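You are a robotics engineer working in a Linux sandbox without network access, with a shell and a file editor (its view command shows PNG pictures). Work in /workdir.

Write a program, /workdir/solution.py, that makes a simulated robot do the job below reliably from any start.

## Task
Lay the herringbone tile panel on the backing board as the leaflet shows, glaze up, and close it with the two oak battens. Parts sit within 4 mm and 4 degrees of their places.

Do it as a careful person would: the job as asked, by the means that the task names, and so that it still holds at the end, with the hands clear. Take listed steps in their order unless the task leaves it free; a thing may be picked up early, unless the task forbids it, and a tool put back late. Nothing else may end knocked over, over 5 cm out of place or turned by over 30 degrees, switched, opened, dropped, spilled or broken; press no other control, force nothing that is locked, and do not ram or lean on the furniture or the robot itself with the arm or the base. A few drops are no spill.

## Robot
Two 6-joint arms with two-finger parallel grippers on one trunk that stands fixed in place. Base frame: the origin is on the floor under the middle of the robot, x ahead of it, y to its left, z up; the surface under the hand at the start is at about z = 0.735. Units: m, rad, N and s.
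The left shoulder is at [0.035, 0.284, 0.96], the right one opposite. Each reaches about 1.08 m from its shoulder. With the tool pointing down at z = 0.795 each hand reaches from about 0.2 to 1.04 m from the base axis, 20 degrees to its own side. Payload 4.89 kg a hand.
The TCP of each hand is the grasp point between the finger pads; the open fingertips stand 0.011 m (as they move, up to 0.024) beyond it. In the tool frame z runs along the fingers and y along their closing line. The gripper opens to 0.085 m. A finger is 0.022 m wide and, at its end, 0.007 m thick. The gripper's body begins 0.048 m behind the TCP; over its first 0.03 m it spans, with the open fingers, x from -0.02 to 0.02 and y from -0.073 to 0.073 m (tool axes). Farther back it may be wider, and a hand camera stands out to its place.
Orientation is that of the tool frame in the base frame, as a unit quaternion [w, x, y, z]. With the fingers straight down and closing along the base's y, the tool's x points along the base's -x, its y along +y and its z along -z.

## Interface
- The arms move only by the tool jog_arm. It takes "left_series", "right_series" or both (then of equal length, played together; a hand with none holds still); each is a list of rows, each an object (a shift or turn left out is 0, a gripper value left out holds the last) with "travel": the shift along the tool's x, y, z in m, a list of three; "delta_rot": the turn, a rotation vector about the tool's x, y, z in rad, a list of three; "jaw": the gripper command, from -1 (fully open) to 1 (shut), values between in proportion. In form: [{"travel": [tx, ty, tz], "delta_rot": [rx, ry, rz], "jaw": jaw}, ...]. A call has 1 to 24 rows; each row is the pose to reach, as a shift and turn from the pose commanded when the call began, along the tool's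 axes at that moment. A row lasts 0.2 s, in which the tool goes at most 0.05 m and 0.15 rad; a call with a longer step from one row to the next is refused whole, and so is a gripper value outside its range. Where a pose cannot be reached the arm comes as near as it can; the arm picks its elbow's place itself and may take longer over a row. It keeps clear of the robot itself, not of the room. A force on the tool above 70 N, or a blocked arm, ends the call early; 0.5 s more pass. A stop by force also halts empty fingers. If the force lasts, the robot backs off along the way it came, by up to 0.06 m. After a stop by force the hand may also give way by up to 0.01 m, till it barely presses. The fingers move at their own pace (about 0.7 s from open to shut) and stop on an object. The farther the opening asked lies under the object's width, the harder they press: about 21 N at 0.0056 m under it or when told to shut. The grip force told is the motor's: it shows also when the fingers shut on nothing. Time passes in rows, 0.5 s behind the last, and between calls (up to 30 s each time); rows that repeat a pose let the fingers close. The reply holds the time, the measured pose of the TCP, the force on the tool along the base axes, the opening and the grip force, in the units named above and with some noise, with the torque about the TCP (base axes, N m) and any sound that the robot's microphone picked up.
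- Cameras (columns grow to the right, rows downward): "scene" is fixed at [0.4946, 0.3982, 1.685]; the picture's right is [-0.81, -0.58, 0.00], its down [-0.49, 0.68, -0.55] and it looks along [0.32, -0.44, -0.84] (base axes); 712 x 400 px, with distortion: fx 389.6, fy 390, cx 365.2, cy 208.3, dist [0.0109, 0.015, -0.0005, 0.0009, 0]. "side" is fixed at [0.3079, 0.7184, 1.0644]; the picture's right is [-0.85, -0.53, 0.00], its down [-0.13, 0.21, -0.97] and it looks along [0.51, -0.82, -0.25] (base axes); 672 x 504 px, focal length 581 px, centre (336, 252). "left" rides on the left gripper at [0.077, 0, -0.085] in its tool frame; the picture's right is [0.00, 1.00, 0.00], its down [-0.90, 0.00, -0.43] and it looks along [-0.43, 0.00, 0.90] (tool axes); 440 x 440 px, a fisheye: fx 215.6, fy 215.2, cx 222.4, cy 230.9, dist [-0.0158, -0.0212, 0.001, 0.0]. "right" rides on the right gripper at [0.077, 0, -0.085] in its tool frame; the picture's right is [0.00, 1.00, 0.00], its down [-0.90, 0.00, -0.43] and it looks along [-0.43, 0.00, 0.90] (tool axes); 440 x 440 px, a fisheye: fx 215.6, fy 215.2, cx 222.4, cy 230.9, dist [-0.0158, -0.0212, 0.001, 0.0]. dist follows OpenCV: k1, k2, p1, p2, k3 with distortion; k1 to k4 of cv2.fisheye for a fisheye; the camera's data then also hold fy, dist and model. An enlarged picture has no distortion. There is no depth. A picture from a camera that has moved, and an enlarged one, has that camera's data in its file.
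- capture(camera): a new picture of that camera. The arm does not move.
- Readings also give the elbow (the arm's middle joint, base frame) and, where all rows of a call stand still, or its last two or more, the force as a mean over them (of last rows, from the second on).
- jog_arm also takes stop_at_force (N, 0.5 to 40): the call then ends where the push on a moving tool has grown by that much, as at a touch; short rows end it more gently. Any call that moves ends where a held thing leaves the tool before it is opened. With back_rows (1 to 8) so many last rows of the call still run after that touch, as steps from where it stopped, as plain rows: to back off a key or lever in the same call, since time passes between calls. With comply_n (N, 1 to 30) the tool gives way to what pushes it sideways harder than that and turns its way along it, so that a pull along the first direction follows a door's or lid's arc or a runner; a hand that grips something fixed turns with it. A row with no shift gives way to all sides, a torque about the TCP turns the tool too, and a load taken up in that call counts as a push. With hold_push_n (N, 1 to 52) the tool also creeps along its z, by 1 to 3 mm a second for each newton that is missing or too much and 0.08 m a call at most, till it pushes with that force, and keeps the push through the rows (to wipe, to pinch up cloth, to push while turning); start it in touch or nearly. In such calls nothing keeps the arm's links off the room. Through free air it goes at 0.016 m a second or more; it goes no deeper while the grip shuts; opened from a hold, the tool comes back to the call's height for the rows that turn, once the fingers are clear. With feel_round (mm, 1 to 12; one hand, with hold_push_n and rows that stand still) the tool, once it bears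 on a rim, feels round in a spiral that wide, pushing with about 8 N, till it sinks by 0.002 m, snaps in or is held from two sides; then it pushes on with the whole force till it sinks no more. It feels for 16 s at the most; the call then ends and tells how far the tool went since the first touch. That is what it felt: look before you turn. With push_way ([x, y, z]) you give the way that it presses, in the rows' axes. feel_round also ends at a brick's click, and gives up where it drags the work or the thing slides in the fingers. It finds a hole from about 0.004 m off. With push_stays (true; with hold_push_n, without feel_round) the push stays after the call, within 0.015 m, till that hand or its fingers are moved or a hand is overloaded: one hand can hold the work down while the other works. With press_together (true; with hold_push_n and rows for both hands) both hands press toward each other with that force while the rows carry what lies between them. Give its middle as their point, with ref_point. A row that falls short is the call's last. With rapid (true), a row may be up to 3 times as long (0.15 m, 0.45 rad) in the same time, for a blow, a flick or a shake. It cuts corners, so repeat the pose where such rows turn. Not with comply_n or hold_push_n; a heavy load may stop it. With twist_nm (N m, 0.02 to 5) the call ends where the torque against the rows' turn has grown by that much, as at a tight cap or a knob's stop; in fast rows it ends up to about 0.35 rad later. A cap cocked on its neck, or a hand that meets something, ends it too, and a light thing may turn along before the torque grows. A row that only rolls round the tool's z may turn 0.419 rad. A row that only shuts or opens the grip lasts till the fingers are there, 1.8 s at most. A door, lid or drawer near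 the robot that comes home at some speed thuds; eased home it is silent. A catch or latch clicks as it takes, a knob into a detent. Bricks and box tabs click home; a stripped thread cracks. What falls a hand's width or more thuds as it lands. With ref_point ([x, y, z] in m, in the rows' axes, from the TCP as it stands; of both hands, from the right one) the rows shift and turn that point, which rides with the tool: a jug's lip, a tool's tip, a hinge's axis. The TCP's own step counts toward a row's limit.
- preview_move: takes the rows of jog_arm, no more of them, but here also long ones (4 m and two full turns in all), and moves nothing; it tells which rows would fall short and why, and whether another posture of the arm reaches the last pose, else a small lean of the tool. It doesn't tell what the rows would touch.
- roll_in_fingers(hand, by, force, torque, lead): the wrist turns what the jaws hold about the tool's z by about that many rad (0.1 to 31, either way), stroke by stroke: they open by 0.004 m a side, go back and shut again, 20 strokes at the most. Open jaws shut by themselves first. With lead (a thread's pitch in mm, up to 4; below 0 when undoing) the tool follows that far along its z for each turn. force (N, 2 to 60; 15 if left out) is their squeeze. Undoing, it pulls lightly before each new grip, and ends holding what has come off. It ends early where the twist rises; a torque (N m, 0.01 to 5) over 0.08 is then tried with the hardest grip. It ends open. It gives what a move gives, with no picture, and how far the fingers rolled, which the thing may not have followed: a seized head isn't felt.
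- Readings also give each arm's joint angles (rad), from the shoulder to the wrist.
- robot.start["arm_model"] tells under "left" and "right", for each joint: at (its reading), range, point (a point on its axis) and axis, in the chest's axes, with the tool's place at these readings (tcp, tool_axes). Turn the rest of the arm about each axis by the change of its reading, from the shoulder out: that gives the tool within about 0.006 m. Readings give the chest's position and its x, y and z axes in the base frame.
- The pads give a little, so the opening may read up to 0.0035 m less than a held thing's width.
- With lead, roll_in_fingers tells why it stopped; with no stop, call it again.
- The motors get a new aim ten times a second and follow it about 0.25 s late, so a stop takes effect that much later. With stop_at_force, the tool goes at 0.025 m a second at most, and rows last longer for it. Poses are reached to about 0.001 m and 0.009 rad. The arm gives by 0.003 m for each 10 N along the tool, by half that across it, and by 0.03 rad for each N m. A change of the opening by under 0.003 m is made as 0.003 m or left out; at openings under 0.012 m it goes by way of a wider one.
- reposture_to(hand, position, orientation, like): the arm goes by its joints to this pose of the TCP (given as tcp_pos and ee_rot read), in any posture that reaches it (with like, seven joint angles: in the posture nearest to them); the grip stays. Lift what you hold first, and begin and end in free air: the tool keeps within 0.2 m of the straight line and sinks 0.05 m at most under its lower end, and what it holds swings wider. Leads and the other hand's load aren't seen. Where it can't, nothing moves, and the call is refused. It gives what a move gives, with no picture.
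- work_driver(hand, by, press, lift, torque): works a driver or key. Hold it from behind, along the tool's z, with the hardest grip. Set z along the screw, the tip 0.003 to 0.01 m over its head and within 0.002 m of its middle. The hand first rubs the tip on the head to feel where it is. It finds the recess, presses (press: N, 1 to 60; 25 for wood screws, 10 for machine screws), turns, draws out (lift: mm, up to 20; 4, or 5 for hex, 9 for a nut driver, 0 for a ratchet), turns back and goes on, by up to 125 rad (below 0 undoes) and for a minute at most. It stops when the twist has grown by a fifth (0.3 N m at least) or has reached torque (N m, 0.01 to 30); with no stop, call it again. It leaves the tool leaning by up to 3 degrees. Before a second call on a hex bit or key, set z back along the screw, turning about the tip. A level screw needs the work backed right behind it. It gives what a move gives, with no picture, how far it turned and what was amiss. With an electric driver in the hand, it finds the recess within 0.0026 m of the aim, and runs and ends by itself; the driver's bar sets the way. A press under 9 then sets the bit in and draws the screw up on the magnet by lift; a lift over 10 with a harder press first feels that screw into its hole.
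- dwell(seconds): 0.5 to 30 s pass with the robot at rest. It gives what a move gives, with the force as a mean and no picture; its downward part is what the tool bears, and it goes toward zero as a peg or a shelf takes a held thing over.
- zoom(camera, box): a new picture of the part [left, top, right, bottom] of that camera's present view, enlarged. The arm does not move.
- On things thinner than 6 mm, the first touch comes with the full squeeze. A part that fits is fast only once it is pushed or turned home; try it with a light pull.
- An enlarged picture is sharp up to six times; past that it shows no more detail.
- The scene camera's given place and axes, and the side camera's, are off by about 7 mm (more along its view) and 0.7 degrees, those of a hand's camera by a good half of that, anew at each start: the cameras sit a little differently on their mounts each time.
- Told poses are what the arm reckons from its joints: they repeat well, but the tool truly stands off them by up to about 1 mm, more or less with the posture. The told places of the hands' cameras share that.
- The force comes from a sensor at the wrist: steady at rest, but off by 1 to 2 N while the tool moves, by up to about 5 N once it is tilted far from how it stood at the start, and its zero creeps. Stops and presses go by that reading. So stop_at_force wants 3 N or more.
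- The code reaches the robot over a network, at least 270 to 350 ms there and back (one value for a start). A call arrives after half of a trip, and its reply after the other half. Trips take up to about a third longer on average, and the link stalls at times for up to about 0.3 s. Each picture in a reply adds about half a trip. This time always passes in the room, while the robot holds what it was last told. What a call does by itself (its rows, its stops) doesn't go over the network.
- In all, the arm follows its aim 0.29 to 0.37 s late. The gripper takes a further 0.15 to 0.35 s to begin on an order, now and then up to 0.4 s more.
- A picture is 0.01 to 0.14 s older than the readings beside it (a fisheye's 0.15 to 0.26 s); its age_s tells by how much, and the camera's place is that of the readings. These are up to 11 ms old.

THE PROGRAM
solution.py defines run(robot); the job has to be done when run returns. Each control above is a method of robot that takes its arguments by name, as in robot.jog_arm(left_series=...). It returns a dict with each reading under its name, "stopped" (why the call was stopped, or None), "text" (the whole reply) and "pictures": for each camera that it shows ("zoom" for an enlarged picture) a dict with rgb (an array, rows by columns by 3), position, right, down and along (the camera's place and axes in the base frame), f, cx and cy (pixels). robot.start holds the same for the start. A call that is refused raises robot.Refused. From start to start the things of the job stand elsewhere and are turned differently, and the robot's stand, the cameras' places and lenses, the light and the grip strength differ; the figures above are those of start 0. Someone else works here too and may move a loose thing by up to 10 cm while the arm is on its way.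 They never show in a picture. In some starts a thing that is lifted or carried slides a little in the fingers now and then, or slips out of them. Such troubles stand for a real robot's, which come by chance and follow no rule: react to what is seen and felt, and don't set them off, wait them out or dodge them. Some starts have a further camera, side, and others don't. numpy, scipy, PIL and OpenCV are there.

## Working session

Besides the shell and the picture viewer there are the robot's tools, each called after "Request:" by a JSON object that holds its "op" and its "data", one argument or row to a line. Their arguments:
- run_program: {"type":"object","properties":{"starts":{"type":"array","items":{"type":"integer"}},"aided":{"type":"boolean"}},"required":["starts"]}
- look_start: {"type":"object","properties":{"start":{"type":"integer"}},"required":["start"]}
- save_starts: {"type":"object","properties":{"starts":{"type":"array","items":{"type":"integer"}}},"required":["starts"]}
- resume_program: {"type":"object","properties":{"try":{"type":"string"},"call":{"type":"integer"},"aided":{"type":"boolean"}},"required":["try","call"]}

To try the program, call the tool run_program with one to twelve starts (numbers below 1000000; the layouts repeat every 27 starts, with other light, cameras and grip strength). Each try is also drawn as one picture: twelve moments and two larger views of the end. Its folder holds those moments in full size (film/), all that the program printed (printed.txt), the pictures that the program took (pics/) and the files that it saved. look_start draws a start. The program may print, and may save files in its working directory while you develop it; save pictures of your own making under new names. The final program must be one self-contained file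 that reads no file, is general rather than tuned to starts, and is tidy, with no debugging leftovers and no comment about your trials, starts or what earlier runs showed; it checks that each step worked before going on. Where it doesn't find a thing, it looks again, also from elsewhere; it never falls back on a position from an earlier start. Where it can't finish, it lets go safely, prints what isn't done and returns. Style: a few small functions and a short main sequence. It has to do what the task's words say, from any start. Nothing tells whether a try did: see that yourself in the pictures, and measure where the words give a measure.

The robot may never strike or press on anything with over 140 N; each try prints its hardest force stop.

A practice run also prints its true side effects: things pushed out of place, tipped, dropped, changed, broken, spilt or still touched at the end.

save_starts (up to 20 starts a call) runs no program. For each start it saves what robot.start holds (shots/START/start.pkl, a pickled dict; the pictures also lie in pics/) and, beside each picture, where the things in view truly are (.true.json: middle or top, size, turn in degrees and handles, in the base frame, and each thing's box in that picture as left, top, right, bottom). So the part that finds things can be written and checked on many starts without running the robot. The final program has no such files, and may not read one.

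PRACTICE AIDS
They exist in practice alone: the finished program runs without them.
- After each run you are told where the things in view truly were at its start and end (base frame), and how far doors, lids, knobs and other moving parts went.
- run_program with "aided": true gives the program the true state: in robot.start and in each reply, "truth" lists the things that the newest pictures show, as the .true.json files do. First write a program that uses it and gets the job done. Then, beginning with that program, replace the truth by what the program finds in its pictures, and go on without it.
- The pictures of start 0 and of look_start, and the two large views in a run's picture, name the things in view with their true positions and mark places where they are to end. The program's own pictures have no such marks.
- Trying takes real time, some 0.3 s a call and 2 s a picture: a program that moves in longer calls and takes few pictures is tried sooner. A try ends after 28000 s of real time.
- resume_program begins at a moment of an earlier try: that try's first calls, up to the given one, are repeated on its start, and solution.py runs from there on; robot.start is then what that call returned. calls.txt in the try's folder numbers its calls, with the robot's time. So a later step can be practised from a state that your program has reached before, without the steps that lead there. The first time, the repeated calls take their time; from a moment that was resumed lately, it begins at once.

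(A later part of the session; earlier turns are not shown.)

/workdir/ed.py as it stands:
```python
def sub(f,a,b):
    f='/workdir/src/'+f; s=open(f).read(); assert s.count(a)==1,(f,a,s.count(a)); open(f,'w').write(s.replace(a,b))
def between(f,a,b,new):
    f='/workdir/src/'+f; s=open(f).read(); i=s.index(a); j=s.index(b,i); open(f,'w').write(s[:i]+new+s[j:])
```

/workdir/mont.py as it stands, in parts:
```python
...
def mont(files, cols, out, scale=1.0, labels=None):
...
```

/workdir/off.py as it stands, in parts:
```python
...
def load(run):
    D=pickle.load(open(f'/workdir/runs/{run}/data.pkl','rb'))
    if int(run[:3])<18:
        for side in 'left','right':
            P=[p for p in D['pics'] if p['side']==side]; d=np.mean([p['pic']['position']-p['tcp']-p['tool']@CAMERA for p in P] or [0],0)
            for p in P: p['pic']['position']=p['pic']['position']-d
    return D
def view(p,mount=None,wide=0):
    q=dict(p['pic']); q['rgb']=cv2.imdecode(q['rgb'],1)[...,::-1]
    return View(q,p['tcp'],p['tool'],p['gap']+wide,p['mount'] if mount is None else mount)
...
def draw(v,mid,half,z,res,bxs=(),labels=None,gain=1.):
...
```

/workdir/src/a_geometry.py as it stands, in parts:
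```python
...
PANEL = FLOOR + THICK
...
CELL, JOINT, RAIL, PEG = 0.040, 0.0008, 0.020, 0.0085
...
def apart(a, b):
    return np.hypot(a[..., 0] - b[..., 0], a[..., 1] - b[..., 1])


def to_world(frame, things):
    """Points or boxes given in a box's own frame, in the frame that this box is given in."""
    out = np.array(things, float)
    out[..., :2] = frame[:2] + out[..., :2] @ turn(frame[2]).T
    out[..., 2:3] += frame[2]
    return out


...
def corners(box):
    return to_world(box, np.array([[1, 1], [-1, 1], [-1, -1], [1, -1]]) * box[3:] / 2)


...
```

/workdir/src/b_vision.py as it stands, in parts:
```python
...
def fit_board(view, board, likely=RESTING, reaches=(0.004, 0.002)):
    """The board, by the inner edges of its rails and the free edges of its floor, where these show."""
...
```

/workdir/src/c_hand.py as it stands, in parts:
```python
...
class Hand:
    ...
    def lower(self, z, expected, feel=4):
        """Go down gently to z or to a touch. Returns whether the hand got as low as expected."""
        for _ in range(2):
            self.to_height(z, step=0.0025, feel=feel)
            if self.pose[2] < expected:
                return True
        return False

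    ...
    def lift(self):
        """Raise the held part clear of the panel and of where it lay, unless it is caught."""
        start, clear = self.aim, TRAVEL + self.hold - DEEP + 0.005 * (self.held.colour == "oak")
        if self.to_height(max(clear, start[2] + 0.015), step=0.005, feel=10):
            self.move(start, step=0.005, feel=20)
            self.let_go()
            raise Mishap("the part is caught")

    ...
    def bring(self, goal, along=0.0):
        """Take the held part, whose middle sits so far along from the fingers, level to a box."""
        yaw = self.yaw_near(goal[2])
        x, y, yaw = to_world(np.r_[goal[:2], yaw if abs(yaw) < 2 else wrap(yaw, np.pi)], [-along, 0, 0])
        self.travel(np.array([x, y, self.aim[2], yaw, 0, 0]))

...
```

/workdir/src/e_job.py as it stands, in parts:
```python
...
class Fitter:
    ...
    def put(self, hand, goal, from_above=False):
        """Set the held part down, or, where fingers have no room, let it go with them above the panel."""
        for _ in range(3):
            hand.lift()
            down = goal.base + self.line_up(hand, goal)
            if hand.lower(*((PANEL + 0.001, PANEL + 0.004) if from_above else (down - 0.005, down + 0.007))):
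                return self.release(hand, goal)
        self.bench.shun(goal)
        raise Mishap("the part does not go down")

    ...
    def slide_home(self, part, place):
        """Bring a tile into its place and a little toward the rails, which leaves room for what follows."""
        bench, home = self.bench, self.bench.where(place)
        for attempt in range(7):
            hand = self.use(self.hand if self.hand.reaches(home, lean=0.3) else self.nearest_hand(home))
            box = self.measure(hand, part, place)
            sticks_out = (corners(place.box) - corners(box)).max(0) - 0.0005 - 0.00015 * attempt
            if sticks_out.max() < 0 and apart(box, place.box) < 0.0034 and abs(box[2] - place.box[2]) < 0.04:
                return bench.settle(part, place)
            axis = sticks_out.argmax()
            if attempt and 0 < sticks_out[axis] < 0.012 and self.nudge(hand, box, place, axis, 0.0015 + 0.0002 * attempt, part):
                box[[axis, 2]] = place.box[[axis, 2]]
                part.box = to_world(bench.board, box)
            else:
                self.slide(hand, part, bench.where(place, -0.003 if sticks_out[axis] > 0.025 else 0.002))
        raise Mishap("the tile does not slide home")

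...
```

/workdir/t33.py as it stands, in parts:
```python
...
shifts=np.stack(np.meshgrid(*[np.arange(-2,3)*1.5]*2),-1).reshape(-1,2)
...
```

```bash
cd /workdir; python - <<'EOF'
from ed import *
sub('e_job.py','''        hand.lift()
        for shift in shifts[np.argsort(np.hypot(*shifts.T))][:21]:
            hand.bring(to_world(self.bench.board, place.box + np.r_[shift, 0, 0, 0]), along)
            if hand.lower(PANEL + 0.001, PANEL + 0.004, 8):
''','''        clear_of_rails = place.box - [JOINT / 2, JOINT, 0, 0, 0]
        hand.lift()
        for shift in shifts[np.argsort(np.hypot(*shifts.T))][:21]:
            hand.bring(to_world(self.bench.board, clear_of_rails + np.r_[shift, 0, 0, 0]), along)
            if hand.lower(PANEL + 0.001, PANEL + hand.hold - 0.0046, 8):
''')
sub('e_job.py','''            sticks_out = (corners(place.box) - corners(box)).max(0) - 0.0005 - 0.00015 * attempt
            if sticks_out.max() < 0 and apart(box, place.box) < 0.0034 and abs(box[2] - place.box[2]) < 0.04:
''','''            sticks_out = (corners(place.box) - corners(box)).max(0) - 0.0005 - 0.00015 * attempt
            near = apart(box, place.box) < 0.0034 + 0.0001 * attempt and abs(box[2] - place.box[2]) < 0.04
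            if near and sticks_out.max() < 0:
''')
EOF
sh build.sh
```

```text
(no output)
```

Request:
{"op": "run_program", "data": {
  "starts": [122,123,124,125,126,127,128,129,130,131,132,133]
}}

```text
start 122: the program ran to its end; ended at 1297 s after 605 calls; force stops 0; side effects: none; picture: runs/019_start122/film.png
truly, at the start (base frame, m): long cream tile middle [0.66, 0.109, 0.744], turned 4.0 degrees; long cream tile middle [0.705, -0.311, 0.744], turned -1.0 degrees; long cream tile middle [0.683, 0.176, 0.744], turned 2.0 degrees; long green tile middle [0.693, -0.368, 0.744], turned -1.0 degrees; long green tile middle [0.675, 0.264, 0.744], turned -170.0 degrees; long green tile middle [0.739, -0.463, 0.744], turned 0.0 degrees; long green tile middle [0.869, 0.124, 0.744], turned 2.0 degrees; short cream tile middle [0.803, -0.337, 0.744], turned 87.0 degrees; short cream tile middle [0.806, 0.2, 0.744], turned -1.0 degrees; short green tile middle [1.004, -0.44, 0.744], turned -90.0 degrees; short green tile middle [0.891, 0.26, 0.744], turned 6.0 degrees; square cream tile middle [0.868, -0.306, 0.744], turned -152.0 degrees; square cream tile middle [0.889, -0.435, 0.744], turned -76.0 degrees; square cream tile middle [0.964, -0.33, 0.744], turned -112.0 degrees; square cream tile middle [0.909, 0.194, 0.744], turned 24.0 degrees; square green tile middle [0.887, -0.372, 0.744], turned 15.0 degrees
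truly, at the end (base frame, m): long cream tile middle [0.812, -0.054, 0.758], turned 0.0 degrees; long cream tile middle [0.891, -0.134, 0.758], turned 0.0 degrees; long cream tile middle [0.851, -0.094, 0.758], turned 0.0 degrees; long green tile middle [0.931, -0.054, 0.758], turned -90.0 degrees; long green tile middle [0.812, -0.175, 0.758], turned -90.0 degrees; long green tile middle [0.891, -0.014, 0.758], turned -90.0 degrees; long green tile middle [0.77, -0.134, 0.758], turned 90.0 degrees; short cream tile middle [0.792, -0.014, 0.758], turned 0.0 degrees; short cream tile middle [0.911, -0.174, 0.758], turned 0.0 degrees; short green tile middle [0.851, -0.194, 0.758], turned -90.0 degrees; short green tile middle [0.851, 0.006, 0.758], turned 90.0 degrees; square cream tile middle [0.772, 0.026, 0.758], turned -180.0 degrees; square cream tile middle [0.931, -0.214, 0.758], turned 0.0 degrees; square cream tile middle [0.771, -0.214, 0.758], turned -90.0 degrees; square cream tile middle [0.931, 0.026, 0.758], turned 90.0 degrees; square green tile middle [0.812, 0.026, 0.758], turned 0.0 degrees
Counter()

start 123: the program ran to its end; ended at 1397 s after 636 calls; force stops 0; side effects: none; picture: runs/019_start123/film.png
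truly, at the start (base frame, m): long cream tile middle [0.683, 0.173, 0.744], turned -1.0 degrees; long cream tile middle [0.668, -0.262, 0.744], turned 7.0 degrees; long cream tile middle [0.674, 0.241, 0.744], turned 4.0 degrees; long green tile middle [0.731, -0.45, 0.744], turned 1.0 degrees; long green tile middle [0.691, 0.317, 0.744], turned 9.0 degrees; long green tile middle [0.648, -0.355, 0.744], turned -150.0 degrees; long green tile middle [0.839, 0.168, 0.744], turned 0.0 degrees; short cream tile middle [0.799, -0.263, 0.744], turned -4.0 degrees; short cream tile middle [0.883, 0.233, 0.744], turned -158.0 degrees; short green tile middle [0.768, -0.335, 0.744], turned 16.0 degrees; short green tile middle [0.815, 0.307, 0.744], turned 0.0 degrees; square cream tile middle [0.878, -0.275, 0.744], turned 10.0 degrees; square cream tile middle [1.056, -0.416, 0.744], turned -12.0 degrees; square cream tile middle [0.989, -0.282, 0.744], turned -109.0 degrees; square cream tile middle [0.979, 0.249, 0.744], turned -27.0 degrees; square green tile middle [0.87, -0.387, 0.744], turned 127.0 degrees
truly, at the end (base frame, m): long cream tile middle [0.891, -0.083, 0.758], turned 0.0 degrees; long cream tile middle [0.812, -0.004, 0.758], turned 0.0 degrees; long cream tile middle [0.852, -0.043, 0.758], turned 0.0 degrees; long green tile middle [0.811, -0.124, 0.758], turned 90.0 degrees; long green tile middle [0.892, 0.036, 0.758], turned 90.0 degrees; long green tile middle [0.931, -0.004, 0.758], turned -90.0 degrees; long green tile middle [0.772, -0.084, 0.758], turned -91.0 degrees; short cream tile middle [0.792, 0.036, 0.758], turned 0.0 degrees; short cream tile middle [0.911, -0.124, 0.758], turned 0.0 degrees; short green tile middle [0.852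, 0.056, 0.758], turned 90.0 degrees; short green tile middle [0.851, -0.144, 0.758], turned 90.0 degrees; square cream tile middle [0.931, 0.076, 0.758], turned 90.0 degrees; square cream tile middle [0.771, -0.164, 0.758], turned 0.0 degrees; square cream tile middle [0.772, 0.076, 0.758], turned -90.0 degrees; square cream tile middle [0.931, -0.164, 0.758], turned 90.0 degrees; square green tile middle [0.811, 0.076, 0.758], turned 90.0 degrees
Counter({' the fingers did not get the part': 1})

start 124: the program ran to its end; ended at 1410 s after 644 calls; force stops 0; side effects: none; picture: runs/019_start124/film.png
truly, at the start (base frame, m): long cream tile middle [0.665, 0.214, 0.744], turned 0.0 degrees; long cream tile middle [0.703, -0.205, 0.744], turned 3.0 degrees; long cream tile middle [0.686, 0.292, 0.744], turned -1.0 degrees; long green tile middle [0.69, -0.277, 0.744], turned 0.0 degrees; long green tile middle [0.675, 0.373, 0.744], turned -3.0 degrees; long green tile middle [0.673, -0.401, 0.744], turned 71.0 degrees; long green tile middle [0.807, 0.223, 0.744], turned 4.0 degrees; short cream tile middle [0.848, -0.227, 0.744], turned 72.0 degrees; short cream tile middle [1.007, 0.362, 0.744], turned 38.0 degrees; short green tile middle [1.008, -0.293, 0.744], turned -9.0 degrees; short green tile middle [0.894, 0.313, 0.744], turned 69.0 degrees; square cream tile middle [0.789, -0.35, 0.744], turned -47.0 degrees; square cream tile middle [0.91, -0.33, 0.744], turned -102.0 degrees; square cream tile middle [0.941, -0.212, 0.744], turned 169.0 degrees; square cream tile middle [0.974, 0.252, 0.744], turned -96.0 degrees; square green tile middle [0.973, -0.376, 0.744], turned -166.0 degrees
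truly, at the end (base frame, m): long cream tile middle [0.81, 0.046, 0.758], turned 0.0 degrees; long cream tile middle [0.891, -0.033, 0.758], turned 0.0 degrees; long cream tile middle [0.851, 0.006, 0.758], turned 0.0 degrees; long green tile middle [0.771, -0.034, 0.758], turned -90.0 degrees; long green tile middle [0.931, 0.046, 0.758], turned -90.0 degrees; long green tile middle [0.811, -0.074, 0.758], turned 90.0 degrees; long green tile middle [0.891, 0.086, 0.758], turned 90.0 degrees; short cream tile middle [0.792, 0.086, 0.758], turned 0.0 degrees; short cream tile middle [0.911, -0.073, 0.758], turned 0.0 degrees; short green tile middle [0.851, -0.094, 0.758], turned -90.0 degrees; short green tile middle [0.852, 0.106, 0.758], turned 90.0 degrees; square cream tile middle [0.771, 0.126, 0.758], turned -90.0 degrees; square cream tile middle [0.931, -0.113, 0.758], turned 180.0 degrees; square cream tile middle [0.772, -0.114, 0.758], turned 180.0 degrees; square cream tile middle [0.931, 0.126, 0.758], turned 180.0 degrees; square green tile middle [0.891, -0.113, 0.758], turned 90.0 degrees
Counter({' the part slipped out of the fingers': 3})

start 125: the program ran to its end; ended at 1325 s after 593 calls; force stops 0; side effects: none; picture: runs/019_start125/film.png
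truly, at the start (base frame, m): long cream tile middle [0.694, 0.064, 0.744], turned 3.0 degrees; long cream tile middle [0.671, -0.353, 0.744], turned 2.0 degrees; long cream tile middle [0.696, 0.134, 0.744], turned -3.0 degrees; long green tile middle [0.658, -0.441, 0.744], turned 3.0 degrees; long green tile middle [0.674, 0.225, 0.744], turned 0.0 degrees; long green tile middle [0.664, -0.518, 0.744], turned -175.0 degrees; long green tile middle [0.834, 0.075, 0.744], turned 1.0 degrees; short cream tile middle [0.855, -0.362, 0.744], turned 1.0 degrees; short cream tile middle [0.819, 0.137, 0.744], turned 0.0 degrees; short green tile middle [0.819, -0.427, 0.744], turned 0.0 degrees; short green tile middle [0.813, 0.203, 0.744], turned -18.0 degrees; square cream tile middle [0.778, -0.509, 0.744], turned 6.0 degrees; square cream tile middle [1.049, -0.434, 0.744], turned -94.0 degrees; square cream tile middle [0.938, -0.495, 0.744], turned 37.0 degrees; square cream tile middle [0.936, 0.097, 0.744], turned 175.0 degrees; square green tile middle [0.939, -0.424, 0.744], turned 175.0 degrees
truly, at the end (base frame, m): long cream tile middle [0.85, -0.143, 0.758], turned 0.0 degrees; long cream tile middle [0.812, -0.103, 0.758], turned 0.0 degrees; long cream tile middle [0.891, -0.183, 0.758], turned 0.0 degrees; long green tile middle [0.931, -0.104, 0.758], turned 90.0 degrees; long green tile middle [0.812, -0.224, 0.758], turned 90.0 degrees; long green tile middle [0.891, -0.064, 0.758], turned -90.0 degrees; long green tile middle [0.771, -0.184, 0.758], turned -89.0 degrees; short cream tile middle [0.911, -0.223, 0.758], turned 0.0 degrees; short cream tile middle [0.791, -0.064, 0.758], turned 0.0 degrees; short green tile middle [0.851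, -0.044, 0.758], turned -90.0 degrees; short green tile middle [0.852, -0.243, 0.758], turned 90.0 degrees; square cream tile middle [0.931, -0.024, 0.758], turned 0.0 degrees; square cream tile middle [0.772, -0.264, 0.758], turned -90.0 degrees; square cream tile middle [0.772, -0.024, 0.758], turned 0.0 degrees; square cream tile middle [0.931, -0.264, 0.758], turned -90.0 degrees; square green tile middle [0.812, -0.024, 0.758], turned -180.0 degrees
Counter()

start 126: the program ran to its end; ended at 1319 s after 599 calls; force stops 0; side effects: none; picture: runs/019_start126/film.png
truly, at the start (base frame, m): long cream tile middle [0.701, 0.181, 0.744], turned -1.0 degrees; long cream tile middle [0.699, -0.266, 0.744], turned 2.0 degrees; long cream tile middle [0.69, 0.237, 0.744], turned 0.0 degrees; long green tile middle [0.661, -0.332, 0.744], turned 2.0 degrees; long green tile middle [0.691, 0.314, 0.744], turned 10.0 degrees; long green tile middle [0.663, -0.437, 0.744], turned -160.0 degrees; long green tile middle [0.836, 0.176, 0.744], turned -3.0 degrees; short cream tile middle [0.824, -0.269, 0.744], turned 3.0 degrees; short cream tile middle [1.039, 0.201, 0.744], turned 11.0 degrees; short green tile middle [0.803, -0.338, 0.744], turned 8.0 degrees; short green tile middle [0.808, 0.286, 0.744], turned -74.0 degrees; square cream tile middle [0.789, -0.406, 0.744], turned -174.0 degrees; square cream tile middle [0.913, -0.394, 0.744], turned -122.0 degrees; square cream tile middle [0.957, -0.271, 0.744], turned 157.0 degrees; square cream tile middle [0.934, 0.2, 0.744], turned -3.0 degrees; square green tile middle [1.04, -0.356, 0.744], turned -8.0 degrees
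truly, at the end (base frame, m): long cream tile middle [0.891, -0.083, 0.758], turned 0.0 degrees; long cream tile middle [0.851, -0.044, 0.758], turned 0.0 degrees; long cream tile middle [0.811, -0.004, 0.758], turned 0.0 degrees; long green tile middle [0.931, -0.004, 0.758], turned 90.0 degrees; long green tile middle [0.892, 0.036, 0.758], turned 90.0 degrees; long green tile middle [0.812, -0.125, 0.758], turned -89.0 degrees; long green tile middle [0.77, -0.083, 0.758], turned -91.0 degrees; short cream tile middle [0.792, 0.036, 0.758], turned 0.0 degrees; short cream tile middle [0.911, -0.123, 0.758], turned 0.0 degrees; short green tile middle [0.852, -0.144, 0.758], turned 91.0 degrees; short green tile middle [0.851, 0.056, 0.758], turned -90.0 degrees; square cream tile middle [0.772, 0.076, 0.758], turned 180.0 degrees; square cream tile middle [0.931, -0.164, 0.758], turned 180.0 degrees; square cream tile middle [0.772, -0.164, 0.758], turned 90.0 degrees; square cream tile middle [0.931, 0.076, 0.758], turned -90.0 degrees; square green tile middle [0.812, 0.076, 0.758], turned -90.0 degrees
Counter({' the part slipped out of the fingers': 1})

start 127: the program ran to its end; ended at 1300 s after 624 calls; force stops 0; side effects: none; picture: runs/019_start127/film.png
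truly, at the start (base frame, m): long cream tile middle [1.083, 0.253, 0.744], turned -113.0 degrees; long cream tile middle [0.684, -0.269, 0.744], turned 1.0 degrees; long cream tile middle [0.678, 0.207, 0.744], turned 99.0 degrees; long green tile middle [0.69, -0.327, 0.744], turned 0.0 degrees; long green tile middle [0.677, 0.326, 0.744], turned -3.0 degrees; long green tile middle [0.64, -0.443, 0.744], turned -130.0 degrees; long green tile middle [0.864, 0.171, 0.744], turned 7.0 degrees; short cream tile middle [0.825, -0.254, 0.744], turned -3.0 degrees; short cream tile middle [0.831, 0.243, 0.744], turned 7.0 degrees; short green tile middle [0.886, -0.335, 0.744], turned 24.0 degrees; short green tile middle [0.826, 0.305, 0.744], turned -3.0 degrees; square cream tile middle [0.755, -0.386, 0.744], turned 87.0 degrees; square cream tile middle [0.907, -0.426, 0.744], turned 102.0 degrees; square cream tile middle [0.986, -0.386, 0.744], turned 110.0 degrees; square cream tile middle [0.959, 0.243, 0.744], turned 29.0 degrees; square green tile middle [0.974, -0.274, 0.744], turned 62.0 degrees
truly, at the end (base frame, m): long cream tile middle [0.891, -0.083, 0.758], turned 179.0 degrees; long cream tile middle [0.851, -0.043, 0.758], turned -1.0 degrees; long cream tile middle [0.811, -0.003, 0.758], turned 180.0 degrees; long green tile middle [0.811, -0.123, 0.758], turned -90.0 degrees; long green tile middle [0.891, 0.036, 0.758], turned -90.0 degrees; long green tile middle [0.931, -0.004, 0.758], turned -90.0 degrees; long green tile middle [0.771, -0.084, 0.758], turned 90.0 degrees; short cream tile middle [0.792, 0.036, 0.758], turned 0.0 degrees; short cream tile middle [0.911, -0.125, 0.758], turned 0.0 degrees; short green tile middle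 [0.851, -0.143, 0.758], turned 90.0 degrees; short green tile middle [0.852, 0.056, 0.758], turned -90.0 degrees; square cream tile middle [0.931, 0.076, 0.758], turned 0.0 degrees; square cream tile middle [0.772, 0.076, 0.758], turned 90.0 degrees; square cream tile middle [0.772, -0.164, 0.758], turned 90.0 degrees; square cream tile middle [0.931, -0.164, 0.758], turned -90.0 degrees; square green tile middle [0.891, -0.164, 0.758], turned 0.0 degrees
Counter()

start 128: the program ran to its end; ended at 1367 s after 625 calls; force stops 0; side effects: none; picture: runs/019_start128/film.png
truly, at the start (base frame, m): long cream tile middle [0.658, 0.159, 0.744], turned 0.0 degrees; long cream tile middle [0.667, -0.301, 0.744], turned -24.0 degrees; long cream tile middle [0.675, 0.236, 0.744], turned -8.0 degrees; long green tile middle [0.796, -0.452, 0.744], turned 0.0 degrees; long green tile middle [0.675, 0.323, 0.744], turned 3.0 degrees; long green tile middle [0.67, -0.396, 0.744], turned 0.0 degrees; long green tile middle [0.851, 0.166, 0.744], turned -1.0 degrees; short cream tile middle [0.994, -0.381, 0.744], turned 76.0 degrees; short cream tile middle [0.842, 0.234, 0.744], turned 0.0 degrees; short green tile middle [0.788, -0.318, 0.744], turned -7.0 degrees; short green tile middle [0.824, 0.309, 0.744], turned 14.0 degrees; square cream tile middle [0.824, -0.247, 0.744], turned -82.0 degrees; square cream tile middle [0.881, -0.341, 0.744], turned -26.0 degrees; square cream tile middle [0.892, -0.262, 0.744], turned -134.0 degrees; square cream tile middle [1.002, 0.299, 0.744], turned 115.0 degrees; square green tile middle [0.984, -0.285, 0.744], turned -52.0 degrees
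truly, at the end (base frame, m): long cream tile middle [0.811, -0.004, 0.758], turned 0.0 degrees; long cream tile middle [0.852, -0.044, 0.758], turned 0.0 degrees; long cream tile middle [0.891, -0.083, 0.758], turned 0.0 degrees; long green tile middle [0.812, -0.124, 0.758], turned -90.0 degrees; long green tile middle [0.892, 0.036, 0.758], turned 90.0 degrees; long green tile middle [0.931, -0.004, 0.758], turned -90.0 degrees; long green tile middle [0.772, -0.083, 0.758], turned -90.0 degrees; short cream tile middle [0.911, -0.123, 0.758], turned 0.0 degrees; short cream tile middle [0.791, 0.036, 0.758], turned 0.0 degrees; short green tile middle [0.852, 0.056, 0.758], turned -90.0 degrees; short green tile middle [0.851, -0.143, 0.758], turned -90.0 degrees; square cream tile middle [0.931, 0.076, 0.758], turned 0.0 degrees; square cream tile middle [0.772, 0.076, 0.758], turned 0.0 degrees; square cream tile middle [0.931, -0.164, 0.758], turned -180.0 degrees; square cream tile middle [0.771, -0.164, 0.758], turned -180.0 degrees; square green tile middle [0.812, 0.076, 0.758], turned -90.0 degrees
Counter()

start 129: the program ran to its end; ended at 1327 s after 621 calls; force stops 0; side effects: none; picture: runs/019_start129/film.png
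truly, at the start (base frame, m): long cream tile middle [0.666, 0.057, 0.744], turned 5.0 degrees; long cream tile middle [0.69, -0.367, 0.744], turned 1.0 degrees; long cream tile middle [0.666, 0.131, 0.744], turned -10.0 degrees; long green tile middle [0.681, -0.427, 0.744], turned -4.0 degrees; long green tile middle [0.665, 0.205, 0.744], turned -3.0 degrees; long green tile middle [0.589, -0.552, 0.744], turned 79.0 degrees; long green tile middle [0.821, 0.076, 0.744], turned 4.0 degrees; short cream tile middle [0.701, -0.51, 0.744], turned 74.0 degrees; short cream tile middle [0.844, 0.147, 0.744], turned -3.0 degrees; short green tile middle [0.88, -0.374, 0.744], turned -12.0 degrees; short green tile middle [0.785, 0.217, 0.744], turned -12.0 degrees; square cream tile middle [1.022, -0.468, 0.744], turned -96.0 degrees; square cream tile middle [1.028, -0.385, 0.744], turned 19.0 degrees; square cream tile middle [0.793, -0.443, 0.744], turned -60.0 degrees; square cream tile middle [0.94, 0.132, 0.744], turned 94.0 degrees; square green tile middle [0.92, -0.472, 0.744], turned 151.0 degrees
truly, at the end (base frame, m): long cream tile middle [0.811, -0.104, 0.758], turned 0.0 degrees; long cream tile middle [0.891, -0.184, 0.758], turned 0.0 degrees; long cream tile middle [0.85, -0.143, 0.758], turned 0.0 degrees; long green tile middle [0.812, -0.225, 0.758], turned -90.0 degrees; long green tile middle [0.891, -0.064, 0.758], turned -90.0 degrees; long green tile middle [0.931, -0.104, 0.758], turned 90.0 degrees; long green tile middle [0.771, -0.185, 0.758], turned -89.0 degrees; short cream tile middle [0.792, -0.064, 0.758], turned 0.0 degrees; short cream tile middle [0.911, -0.224, 0.758], turned 0.0 degrees; short green tile middle [0.851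, -0.244, 0.758], turned -90.0 degrees; short green tile middle [0.851, -0.044, 0.758], turned -90.0 degrees; square cream tile middle [0.931, -0.264, 0.758], turned 180.0 degrees; square cream tile middle [0.771, -0.265, 0.758], turned 0.0 degrees; square cream tile middle [0.931, -0.024, 0.758], turned -90.0 degrees; square cream tile middle [0.772, -0.024, 0.758], turned 90.0 degrees; square green tile middle [0.812, -0.024, 0.758], turned -180.0 degrees
Counter()

start 130: the program ran to its end; ended at 1295 s after 614 calls; force stops 0; side effects: none; picture: runs/019_start130/film.png
truly, at the start (base frame, m): long cream tile middle [0.703, 0.123, 0.744], turned -3.0 degrees; long cream tile middle [0.689, -0.34, 0.744], turned 25.0 degrees; long cream tile middle [0.69, 0.187, 0.744], turned 0.0 degrees; long green tile middle [0.83, -0.486, 0.744], turned -89.0 degrees; long green tile middle [0.665, 0.257, 0.744], turned -176.0 degrees; long green tile middle [0.705, -0.484, 0.744], turned 125.0 degrees; long green tile middle [0.839, 0.118, 0.744], turned 0.0 degrees; short cream tile middle [0.826, -0.312, 0.744], turned 0.0 degrees; short cream tile middle [0.84, 0.183, 0.744], turned -9.0 degrees; short green tile middle [0.848, -0.377, 0.744], turned -3.0 degrees; short green tile middle [0.841, 0.258, 0.744], turned 2.0 degrees; square cream tile middle [0.929, -0.504, 0.744], turned -16.0 degrees; square cream tile middle [1.025, -0.456, 0.744], turned 116.0 degrees; square cream tile middle [0.91, -0.312, 0.744], turned 11.0 degrees; square cream tile middle [0.963, 0.196, 0.744], turned -114.0 degrees; square green tile middle [0.977, -0.335, 0.744], turned 158.0 degrees
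truly, at the end (base frame, m): long cream tile middle [0.891, -0.133, 0.758], turned 0.0 degrees; long cream tile middle [0.811, -0.053, 0.758], turned 0.0 degrees; long cream tile middle [0.851, -0.094, 0.758], turned 0.0 degrees; long green tile middle [0.891, -0.014, 0.758], turned -90.0 degrees; long green tile middle [0.812, -0.174, 0.758], turned -90.0 degrees; long green tile middle [0.931, -0.054, 0.758], turned 90.0 degrees; long green tile middle [0.771, -0.134, 0.758], turned -91.0 degrees; short cream tile middle [0.791, -0.014, 0.758], turned 0.0 degrees; short cream tile middle [0.911, -0.173, 0.758], turned 0.0 degrees; short green tile middle [0.851, -0.194, 0.758], turned -89.0 degrees; short green tile middle [0.851, 0.006, 0.758], turned 90.0 degrees; square cream tile middle [0.772, 0.026, 0.758], turned 0.0 degrees; square cream tile middle [0.772, -0.214, 0.758], turned 90.0 degrees; square cream tile middle [0.931, 0.026, 0.758], turned 0.0 degrees; square cream tile middle [0.931, -0.213, 0.758], turned -180.0 degrees; square green tile middle [0.891, -0.214, 0.758], turned 90.0 degrees
Counter()

start 131: the program ran to its end; ended at 1396 s after 667 calls; force stops 0; side effects: none; picture: runs/019_start131/film.png
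truly, at the start (base frame, m): long cream tile middle [0.689, 0.162, 0.744], turned 10.0 degrees; long cream tile middle [0.688, -0.255, 0.744], turned 3.0 degrees; long cream tile middle [0.663, 0.229, 0.744], turned -1.0 degrees; long green tile middle [0.671, -0.319, 0.744], turned 6.0 degrees; long green tile middle [0.657, 0.302, 0.744], turned 0.0 degrees; long green tile middle [0.643, -0.442, 0.744], turned -103.0 degrees; long green tile middle [0.839, 0.168, 0.744], turned 0.0 degrees; short cream tile middle [0.817, -0.248, 0.744], turned 176.0 degrees; short cream tile middle [1.027, 0.192, 0.744], turned 93.0 degrees; short green tile middle [0.808, -0.314, 0.744], turned -1.0 degrees; short green tile middle [0.803, 0.31, 0.744], turned -13.0 degrees; square cream tile middle [0.781, -0.399, 0.744], turned 41.0 degrees; square cream tile middle [1.03, -0.303, 0.744], turned 75.0 degrees; square cream tile middle [0.956, -0.269, 0.744], turned -59.0 degrees; square cream tile middle [0.983, 0.284, 0.744], turned 103.0 degrees; square green tile middle [0.959, -0.345, 0.744], turned -93.0 degrees
truly, at the end (base frame, m): long cream tile middle [0.891, -0.083, 0.758], turned 0.0 degrees; long cream tile middle [0.851, -0.043, 0.758], turned 0.0 degrees; long cream tile middle [0.812, -0.004, 0.758], turned 0.0 degrees; long green tile middle [0.812, -0.124, 0.758], turned 91.0 degrees; long green tile middle [0.891, 0.036, 0.758], turned 90.0 degrees; long green tile middle [0.931, -0.004, 0.758], turned -90.0 degrees; long green tile middle [0.771, -0.084, 0.758], turned 90.0 degrees; short cream tile middle [0.792, 0.036, 0.758], turned 180.0 degrees; short cream tile middle [0.911, -0.124, 0.758], turned 180.0 degrees; short green tile middle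 [0.851, -0.144, 0.758], turned -89.0 degrees; short green tile middle [0.852, 0.056, 0.758], turned -90.0 degrees; square cream tile middle [0.931, 0.076, 0.758], turned -90.0 degrees; square cream tile middle [0.772, -0.164, 0.758], turned 90.0 degrees; square cream tile middle [0.772, 0.076, 0.758], turned -90.0 degrees; square cream tile middle [0.931, -0.164, 0.758], turned 0.0 degrees; square green tile middle [0.891, -0.165, 0.758], turned -180.0 degrees
Counter({' the part slipped out of the fingers': 3, " the fingers did not find the part's top": 1})

start 132: the program ran to its end; ended at 1486 s after 639 calls; force stops 0; side effects: none; picture: runs/019_start132/film.png
truly, at the start (base frame, m): long cream tile middle [0.676, 0.065, 0.744], turned 6.0 degrees; long cream tile middle [0.656, -0.362, 0.744], turned 0.0 degrees; long cream tile middle [0.666, 0.151, 0.744], turned -1.0 degrees; long green tile middle [0.69, -0.424, 0.744], turned -2.0 degrees; long green tile middle [0.657, 0.227, 0.744], turned 1.0 degrees; long green tile middle [0.662, -0.524, 0.744], turned -27.0 degrees; long green tile middle [0.818, 0.07, 0.744], turned 5.0 degrees; short cream tile middle [0.882, -0.392, 0.744], turned 77.0 degrees; short cream tile middle [1.042, 0.158, 0.744], turned 85.0 degrees; short green tile middle [0.858, -0.585, 0.744], turned 95.0 degrees; short green tile middle [0.802, 0.205, 0.744], turned -120.0 degrees; square cream tile middle [1.083, -0.451, 0.744], turned 85.0 degrees; square cream tile middle [0.956, -0.436, 0.744], turned -5.0 degrees; square cream tile middle [0.803, -0.479, 0.744], turned -91.0 degrees; square cream tile middle [0.958, 0.154, 0.744], turned -138.0 degrees; square green tile middle [0.956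, -0.368, 0.744], turned 2.0 degrees
truly, at the end (base frame, m): long cream tile middle [0.891, -0.183, 0.758], turned 0.0 degrees; long cream tile middle [0.811, -0.104, 0.758], turned 0.0 degrees; long cream tile middle [0.851, -0.143, 0.758], turned 0.0 degrees; long green tile middle [0.812, -0.223, 0.758], turned -90.0 degrees; long green tile middle [0.931, -0.103, 0.758], turned 90.0 degrees; long green tile middle [0.891, -0.064, 0.758], turned -90.0 degrees; long green tile middle [0.772, -0.184, 0.758], turned 90.0 degrees; short cream tile middle [0.792, -0.064, 0.758], turned 0.0 degrees; short cream tile middle [0.911, -0.223, 0.758], turned -180.0 degrees; short green tile middle [0.851, -0.243, 0.758], turned 91.0 degrees; short green tile middle [0.851, -0.044, 0.758], turned -90.0 degrees; square cream tile middle [0.772, -0.264, 0.758], turned 90.0 degrees; square cream tile middle [0.772, -0.024, 0.758], turned 0.0 degrees; square cream tile middle [0.931, -0.024, 0.758], turned -90.0 degrees; square cream tile middle [0.931, -0.263, 0.758], turned 0.0 degrees; square green tile middle [0.892, -0.263, 0.758], turned 90.0 degrees
Counter({' the part slipped out of the fingers': 1, ' the part is not where it was': 1})

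start 133: the program ran to its end; ended at 1400 s after 672 calls; force stops 0; side effects: none; picture: runs/019_start133/film.png
truly, at the start (base frame, m): long cream tile middle [0.639, 0.168, 0.744], turned 92.0 degrees; long cream tile middle [0.699, -0.253, 0.744], turned -7.0 degrees; long cream tile middle [0.836, 0.312, 0.744], turned 179.0 degrees; long green tile middle [0.7, -0.325, 0.744], turned 4.0 degrees; long green tile middle [0.645, 0.32, 0.744], turned -174.0 degrees; long green tile middle [0.714, -0.389, 0.744], turned 1.0 degrees; long green tile middle [0.828, 0.169, 0.744], turned -1.0 degrees; short cream tile middle [0.847, -0.269, 0.744], turned -173.0 degrees; short cream tile middle [0.749, 0.233, 0.744], turned -7.0 degrees; short green tile middle [0.838, -0.34, 0.744], turned -166.0 degrees; short green tile middle [0.962, 0.176, 0.744], turned 102.0 degrees; square cream tile middle [0.683, -0.453, 0.744], turned -160.0 degrees; square cream tile middle [1.112, -0.295, 0.744], turned -164.0 degrees; square cream tile middle [0.963, -0.25, 0.744], turned 94.0 degrees; square cream tile middle [1.066, 0.297, 0.744], turned 2.0 degrees; square green tile middle [1.007, -0.364, 0.744], turned 16.0 degrees
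truly, at the end (base frame, m): long cream tile middle [0.812, -0.004, 0.758], turned -180.0 degrees; long cream tile middle [0.851, -0.043, 0.758], turned 0.0 degrees; long cream tile middle [0.891, -0.083, 0.758], turned 180.0 degrees; long green tile middle [0.931, -0.004, 0.758], turned 90.0 degrees; long green tile middle [0.891, 0.036, 0.758], turned -90.0 degrees; long green tile middle [0.812, -0.124, 0.758], turned 91.0 degrees; long green tile middle [0.771, -0.084, 0.758], turned -89.0 degrees; short cream tile middle [0.911, -0.123, 0.758], turned -180.0 degrees; short cream tile middle [0.791, 0.036, 0.758], turned 0.0 degrees; short green tile middle [0.851, 0.056, 0.758], turned -90.0 degrees; short green tile middle [0.851, -0.144, 0.758], turned 91.0 degrees; square cream tile middle [0.931, 0.076, 0.758], turned 90.0 degrees; square cream tile middle [0.772, -0.164, 0.758], turned 180.0 degrees; square cream tile middle [0.772, 0.076, 0.758], turned 90.0 degrees; square cream tile middle [0.931, -0.163, 0.758], turned -90.0 degrees; square green tile middle [0.891, -0.164, 0.758], turned 90.0 degrees
Counter({' the fingers did not get the part': 1, ' the part is not where it was': 1})
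```

```bash
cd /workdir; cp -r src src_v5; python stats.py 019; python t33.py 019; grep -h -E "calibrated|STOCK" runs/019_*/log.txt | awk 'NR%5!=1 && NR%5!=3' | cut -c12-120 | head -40
```

```text
019_start122 1297.0 s measures 43222233232222222 max [2.1, 1.9, 14.4] pegs 1 8 [0.3,0.6] 2 [0.3,0.4] {'NUDGE': 5, 'DRAG': 3, 'ROLL': 1, 'INSPECT [0, 11]': 1}
019_start123 1396.5 s measures 44222223323222232 max [2.3, 2.1, 17.1] pegs 2 [-0.1,0.,] 4 [0.,-0.2] {'NUDGE': 8, 'the fingers did not get the part@3': 1, 'DRAG': 3, 'INSPECT [0, 11]': 1}
019_start124 1410.2 s measures 34522233334223222 max [1.9, 2.6, 19.2] pegs 2 [-0.2,-0.3] 2 [-0.3,-0.5] {'DRAG': 5, 'FALLEN': 2, 'NUDGE': 13, 'STOP': 3, 'the part slipped out of the fingers@5': 1, 'the part slipped out of the fingers@11': 1, 'the part slipped out of the fingers@12': 1, 'INSPECT [11]': 1}
019_start125 1325.2 s measures 42322223332222222 max [1.9, 2.2, 12.0] pegs 2 [-0.1,-0.2] 2 [-0.2,-0.3] {'NUDGE': 6, 'DRAG': 3, 'INSPECT [0, 11]': 1}
019_start126 1318.8 s measures 43222223233222322 max [2.6, 2.9, 16.5] pegs 8 [-0.3,-0.5] 2 [-0.2,-0.3] {'NUDGE': 6, 'DRAG': 4, 'STOP': 1, 'the part slipped out of the fingers@10': 1, 'INSPECT [0, 11]': 1}
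019_start127 1299.8 s measures 44322223342222322 max [3.0, 2.3, 25.8] pegs 2 [-0.3,-0.2] 2 [-0.3,-0.3] {'NUDGE': 10, 'ROOM': 2, 'DRAG': 5, 'INSPECT [0, 11]': 1}
019_start128 1366.4 s measures 44222223233222242 max [2.1, 2.0, 15.7] pegs 2 [-0.3,-0.3] 2 [-0.2,-0.3] {'NUDGE': 9, 'DRAG': 4, 'INSPECT [0, 11]': 1}
019_start129 1326.4 s measures 43322223333222222 max [2.7, 2.0, 14.8] pegs 2 [-0.2,-0.4] 2 [-0.4,-0.4] {'NUDGE': 8, 'DRAG': 4, 'INSPECT [0, 11]': 1}
019_start130 1295.2 s measures 44332223233222232 max [2.6, 1.9, 23.9] pegs 2 [-0.3,-0.2] 2 [-0.2,-0.4] {'NUDGE': 10, 'DRAG': 3, 'INSPECT [0, 11]': 1}
019_start131 1396.0 s measures 43422223333222332 max [2.4, 1.8, 16.4] pegs 2 [-0.1,-0.3] 0 0 2 [-0.1,-0.2] {'NUDGE': 10, 'DRAG': 4, "the fingers did not find the part's top@5": 1, 'STOP': 3, 'the part slipped out of the fingers@11': 1, 'the part slipped out of the fingers@18': 2, 'INSPECT [0, 11]': 1}
019_start132 1485.8 s measures 42222223333222222 max [2.4, 2.4, 16.0] pegs 1 2 [0.,-0.2] 2 [-0.2,0.,] {'NUDGE': 6, 'ROOM': 2, 'DRAG': 3, 'SEARCH': 1, 'FALLEN': 8, 'STOP': 1, 'the part slipped out of the fingers@17': 1, 'the part is not where it was@17': 1, 'INSPECT [0, 11]': 1}
019_start133 1399.7 s measures 44322232343222222 max [2.6, 2.6, 19.4] pegs 2 [-0.1,0.,] 10 [0.,0.] {'NUDGE': 10, 'the fingers did not get the part@3': 1, 'the part is not where it was@4': 1, 'DRAG': 5, 'INSPECT [0, 11]': 1}
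019_start122 r 20
019_start122 r 20 (-0.4,-0.9:5) (-1.1,-2.0:5) (-2.3,-0.4:6) (1.6,-0.7:1)
019_start122 r 30 (-0.3,1.0:1)
019_start123 r 20 (-0.9,-1.2:0)
019_start123 r 30 (-0.4,-0.5:5) (0.2,-1.6:3)
019_start124 r 20 (0.0,-1.0:0)
019_start124 r 30 (-0.0,-1.6:3)
019_start125 r 20 (-0.5,-0.7:2)
019_start125 r 30 (-0.3,-0.3:0)
019_start126 r 20 (-0.8,-0.6:8) (-0.2,-2.6:7) (-1.7,-0.3:7) (1.0,-0.7:0)
019_start126 r 30 (0.1,-1.3:-0)
019_start127 r 20 (1.6,-0.2:1)
019_start127 r 30 (0.4,0.1:1)
019_start128 r 20 (0.1,-0.0:0)
019_start128 r 30 (-0.4,0.4:0)
019_start129 r 20 (0.8,-0.2:-0)
019_start129 r 30 (0.5,-0.6:0)
019_start130 r 20 (-0.2,-1.2:1)
019_start130 r 30 (0.2,-0.6:1)
019_start131 r 20 (0.1,-0.3:0)
019_start131 r 30
019_start131 r 30
019_start131 r 30 (-0.6,-0.6:-0)
019_start132 r 20
019_start132 r 20 (0.5,-0.2:1)
019_start132 r 30 (0.4,-0.4:-1)
019_start133 r 20 (-0.1,-0.8:0)
019_start133 r 30 (-0.0,-1.3:5) (-0.5,-0.9:6) (-1.7,-0.6:5) (1.1,-1.1:8) (-0.0,1.1:-0)
calibrated right 52 [-0.9  2.5 -2.  -6.1  4.2 -1.5] [0.2 0.5]
calibrated left 44 [-0.6 -1.2  5.9 -6.9  4.2 -0.8] [0.3 0.5]
STOCK [850.1 -94.6   1.5] Counter() 19
calibrated right 48 [ 2.8  3.8 -6.3 -3.3  1.5 -7.1] [0.2 0.4]
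calibrated left 48 [-0.7  0.4  3.8  0.2  4.6  1.2] [0.2 0.5]
STOCK [849.3 -44.4   0.3] Counter() 19
calibrated right 46 [ 4.1 -0.3  4.2  1.6 -2.3 -2.9] [0.3 0.5]
calibrated left 48 [-0.4 -0.1 -5.7  0.4  2.2  1. ] [0.3 0.7]
STOCK [849.7   4.8   1.1] Counter() 19
calibrated right 48 [-0.1 -0.5  6.5 -4.3  3.2 -7.5] [0.3 0.5]
calibrated left 44 [ 0.5  1.3 -5.9 -3.2  0.  -1.9] [0.2 0.5]
STOCK [ 848.9 -145.4   -1.5] Counter() 19
calibrated right 47 [ 2.4 -0.4  5.1  0.1  1.  -1.4] [0.2 0.4]
calibrated left 43 [ 0.9  0.2 -1.5  0.1  0.7  4.2] [0.2 0.5]
STOCK [849.2 -44.   -0. ] Counter() 19
calibrated right 52 [ 0.6 -0.4 -5.   3.7 -3.   2.6] [0.2 0.5]
calibrated left 43 [ 5.8 -0.8  1.4  2.9  2.3 -2.8] [0.2 0.4]
STOCK [850.1 -44.    2.1] Counter() 19
calibrated right 52 [ 1.1 -0.5 -7.1  4.5  2.8 -1. ] [0.2 0.5]
calibrated left 40 [-0.   3.  -2.3  2.   3.7 -9.9] [0.2 0.4]
STOCK [849.5 -45.6   0.9] Counter() 19
calibrated right 42 [ 2.7  0.7 -2.9 -1.4 -1.3 -7.4] [0.3 0.5]
calibrated left 45 [-1.6 -2.6  1.4  5.2 -4.8  7. ] [0.3 0.5]
STOCK [ 850.1 -144.     3. ] Counter() 19
calibrated right 50 [ -1.6  -1.9   0.2 -10.5  -6.1  -0.7] [0.3 0.8]
calibrated left 47 [ 3.8 -0.3  5.2  3.  -3.4 10.2] [0.3 0.7]
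STOCK [849.6 -94.1   1.6] Counter() 19
calibrated right 47 [ 1.9 -2.4 -0.5 -2.7  6.3  4.7] [0.2 0.5]
calibrated left 43 [-0.5 -1.8 -4.1 -3.5 -0.3  1.7] [0.3 0.6]
STOCK [850.3 -44.6   2.6] Counter() 19
calibrated right 48 [ 0.3 -2.8  2.5 -0.7  3.1  6.4] [0.3 0.5]
calibrated left 44 [-0.1  3.8  1.3  1.3  1.6  6.2] [0.2 0.4]
STOCK [ 849.  -144.9    0.4] Counter() 19
calibrated right 43 [-0.5 -2.  -8.8  4.2  9.3 -1. ] [0.2 0.4]
calibrated left 42 [-2.7  0.9 -1.6  5.6 -0.4 -4.3] [0.3 0.6]
STOCK [849.1 -45.1   0.7] Counter() 19
```

```bash
cd /workdir; cat > ends.py <<'EOF'
from off import *
ims=[];labels=[]
for run in sorted(glob.glob('runs/%s*'%sys.argv[1])):
    run=run[5:]; D=load(run); p=D['pics'][-1]; v=view(p); b=fit_board(v,D['stock'][0])[0]
    ims.append(draw(v,b[:2],.175,PANEL,.001)[40:-40]); labels.append(run[-3:])
mont(ims,4,'v/ends.png',1,labels)
EOF
python ends.py 019
```

```text
(no output)
```

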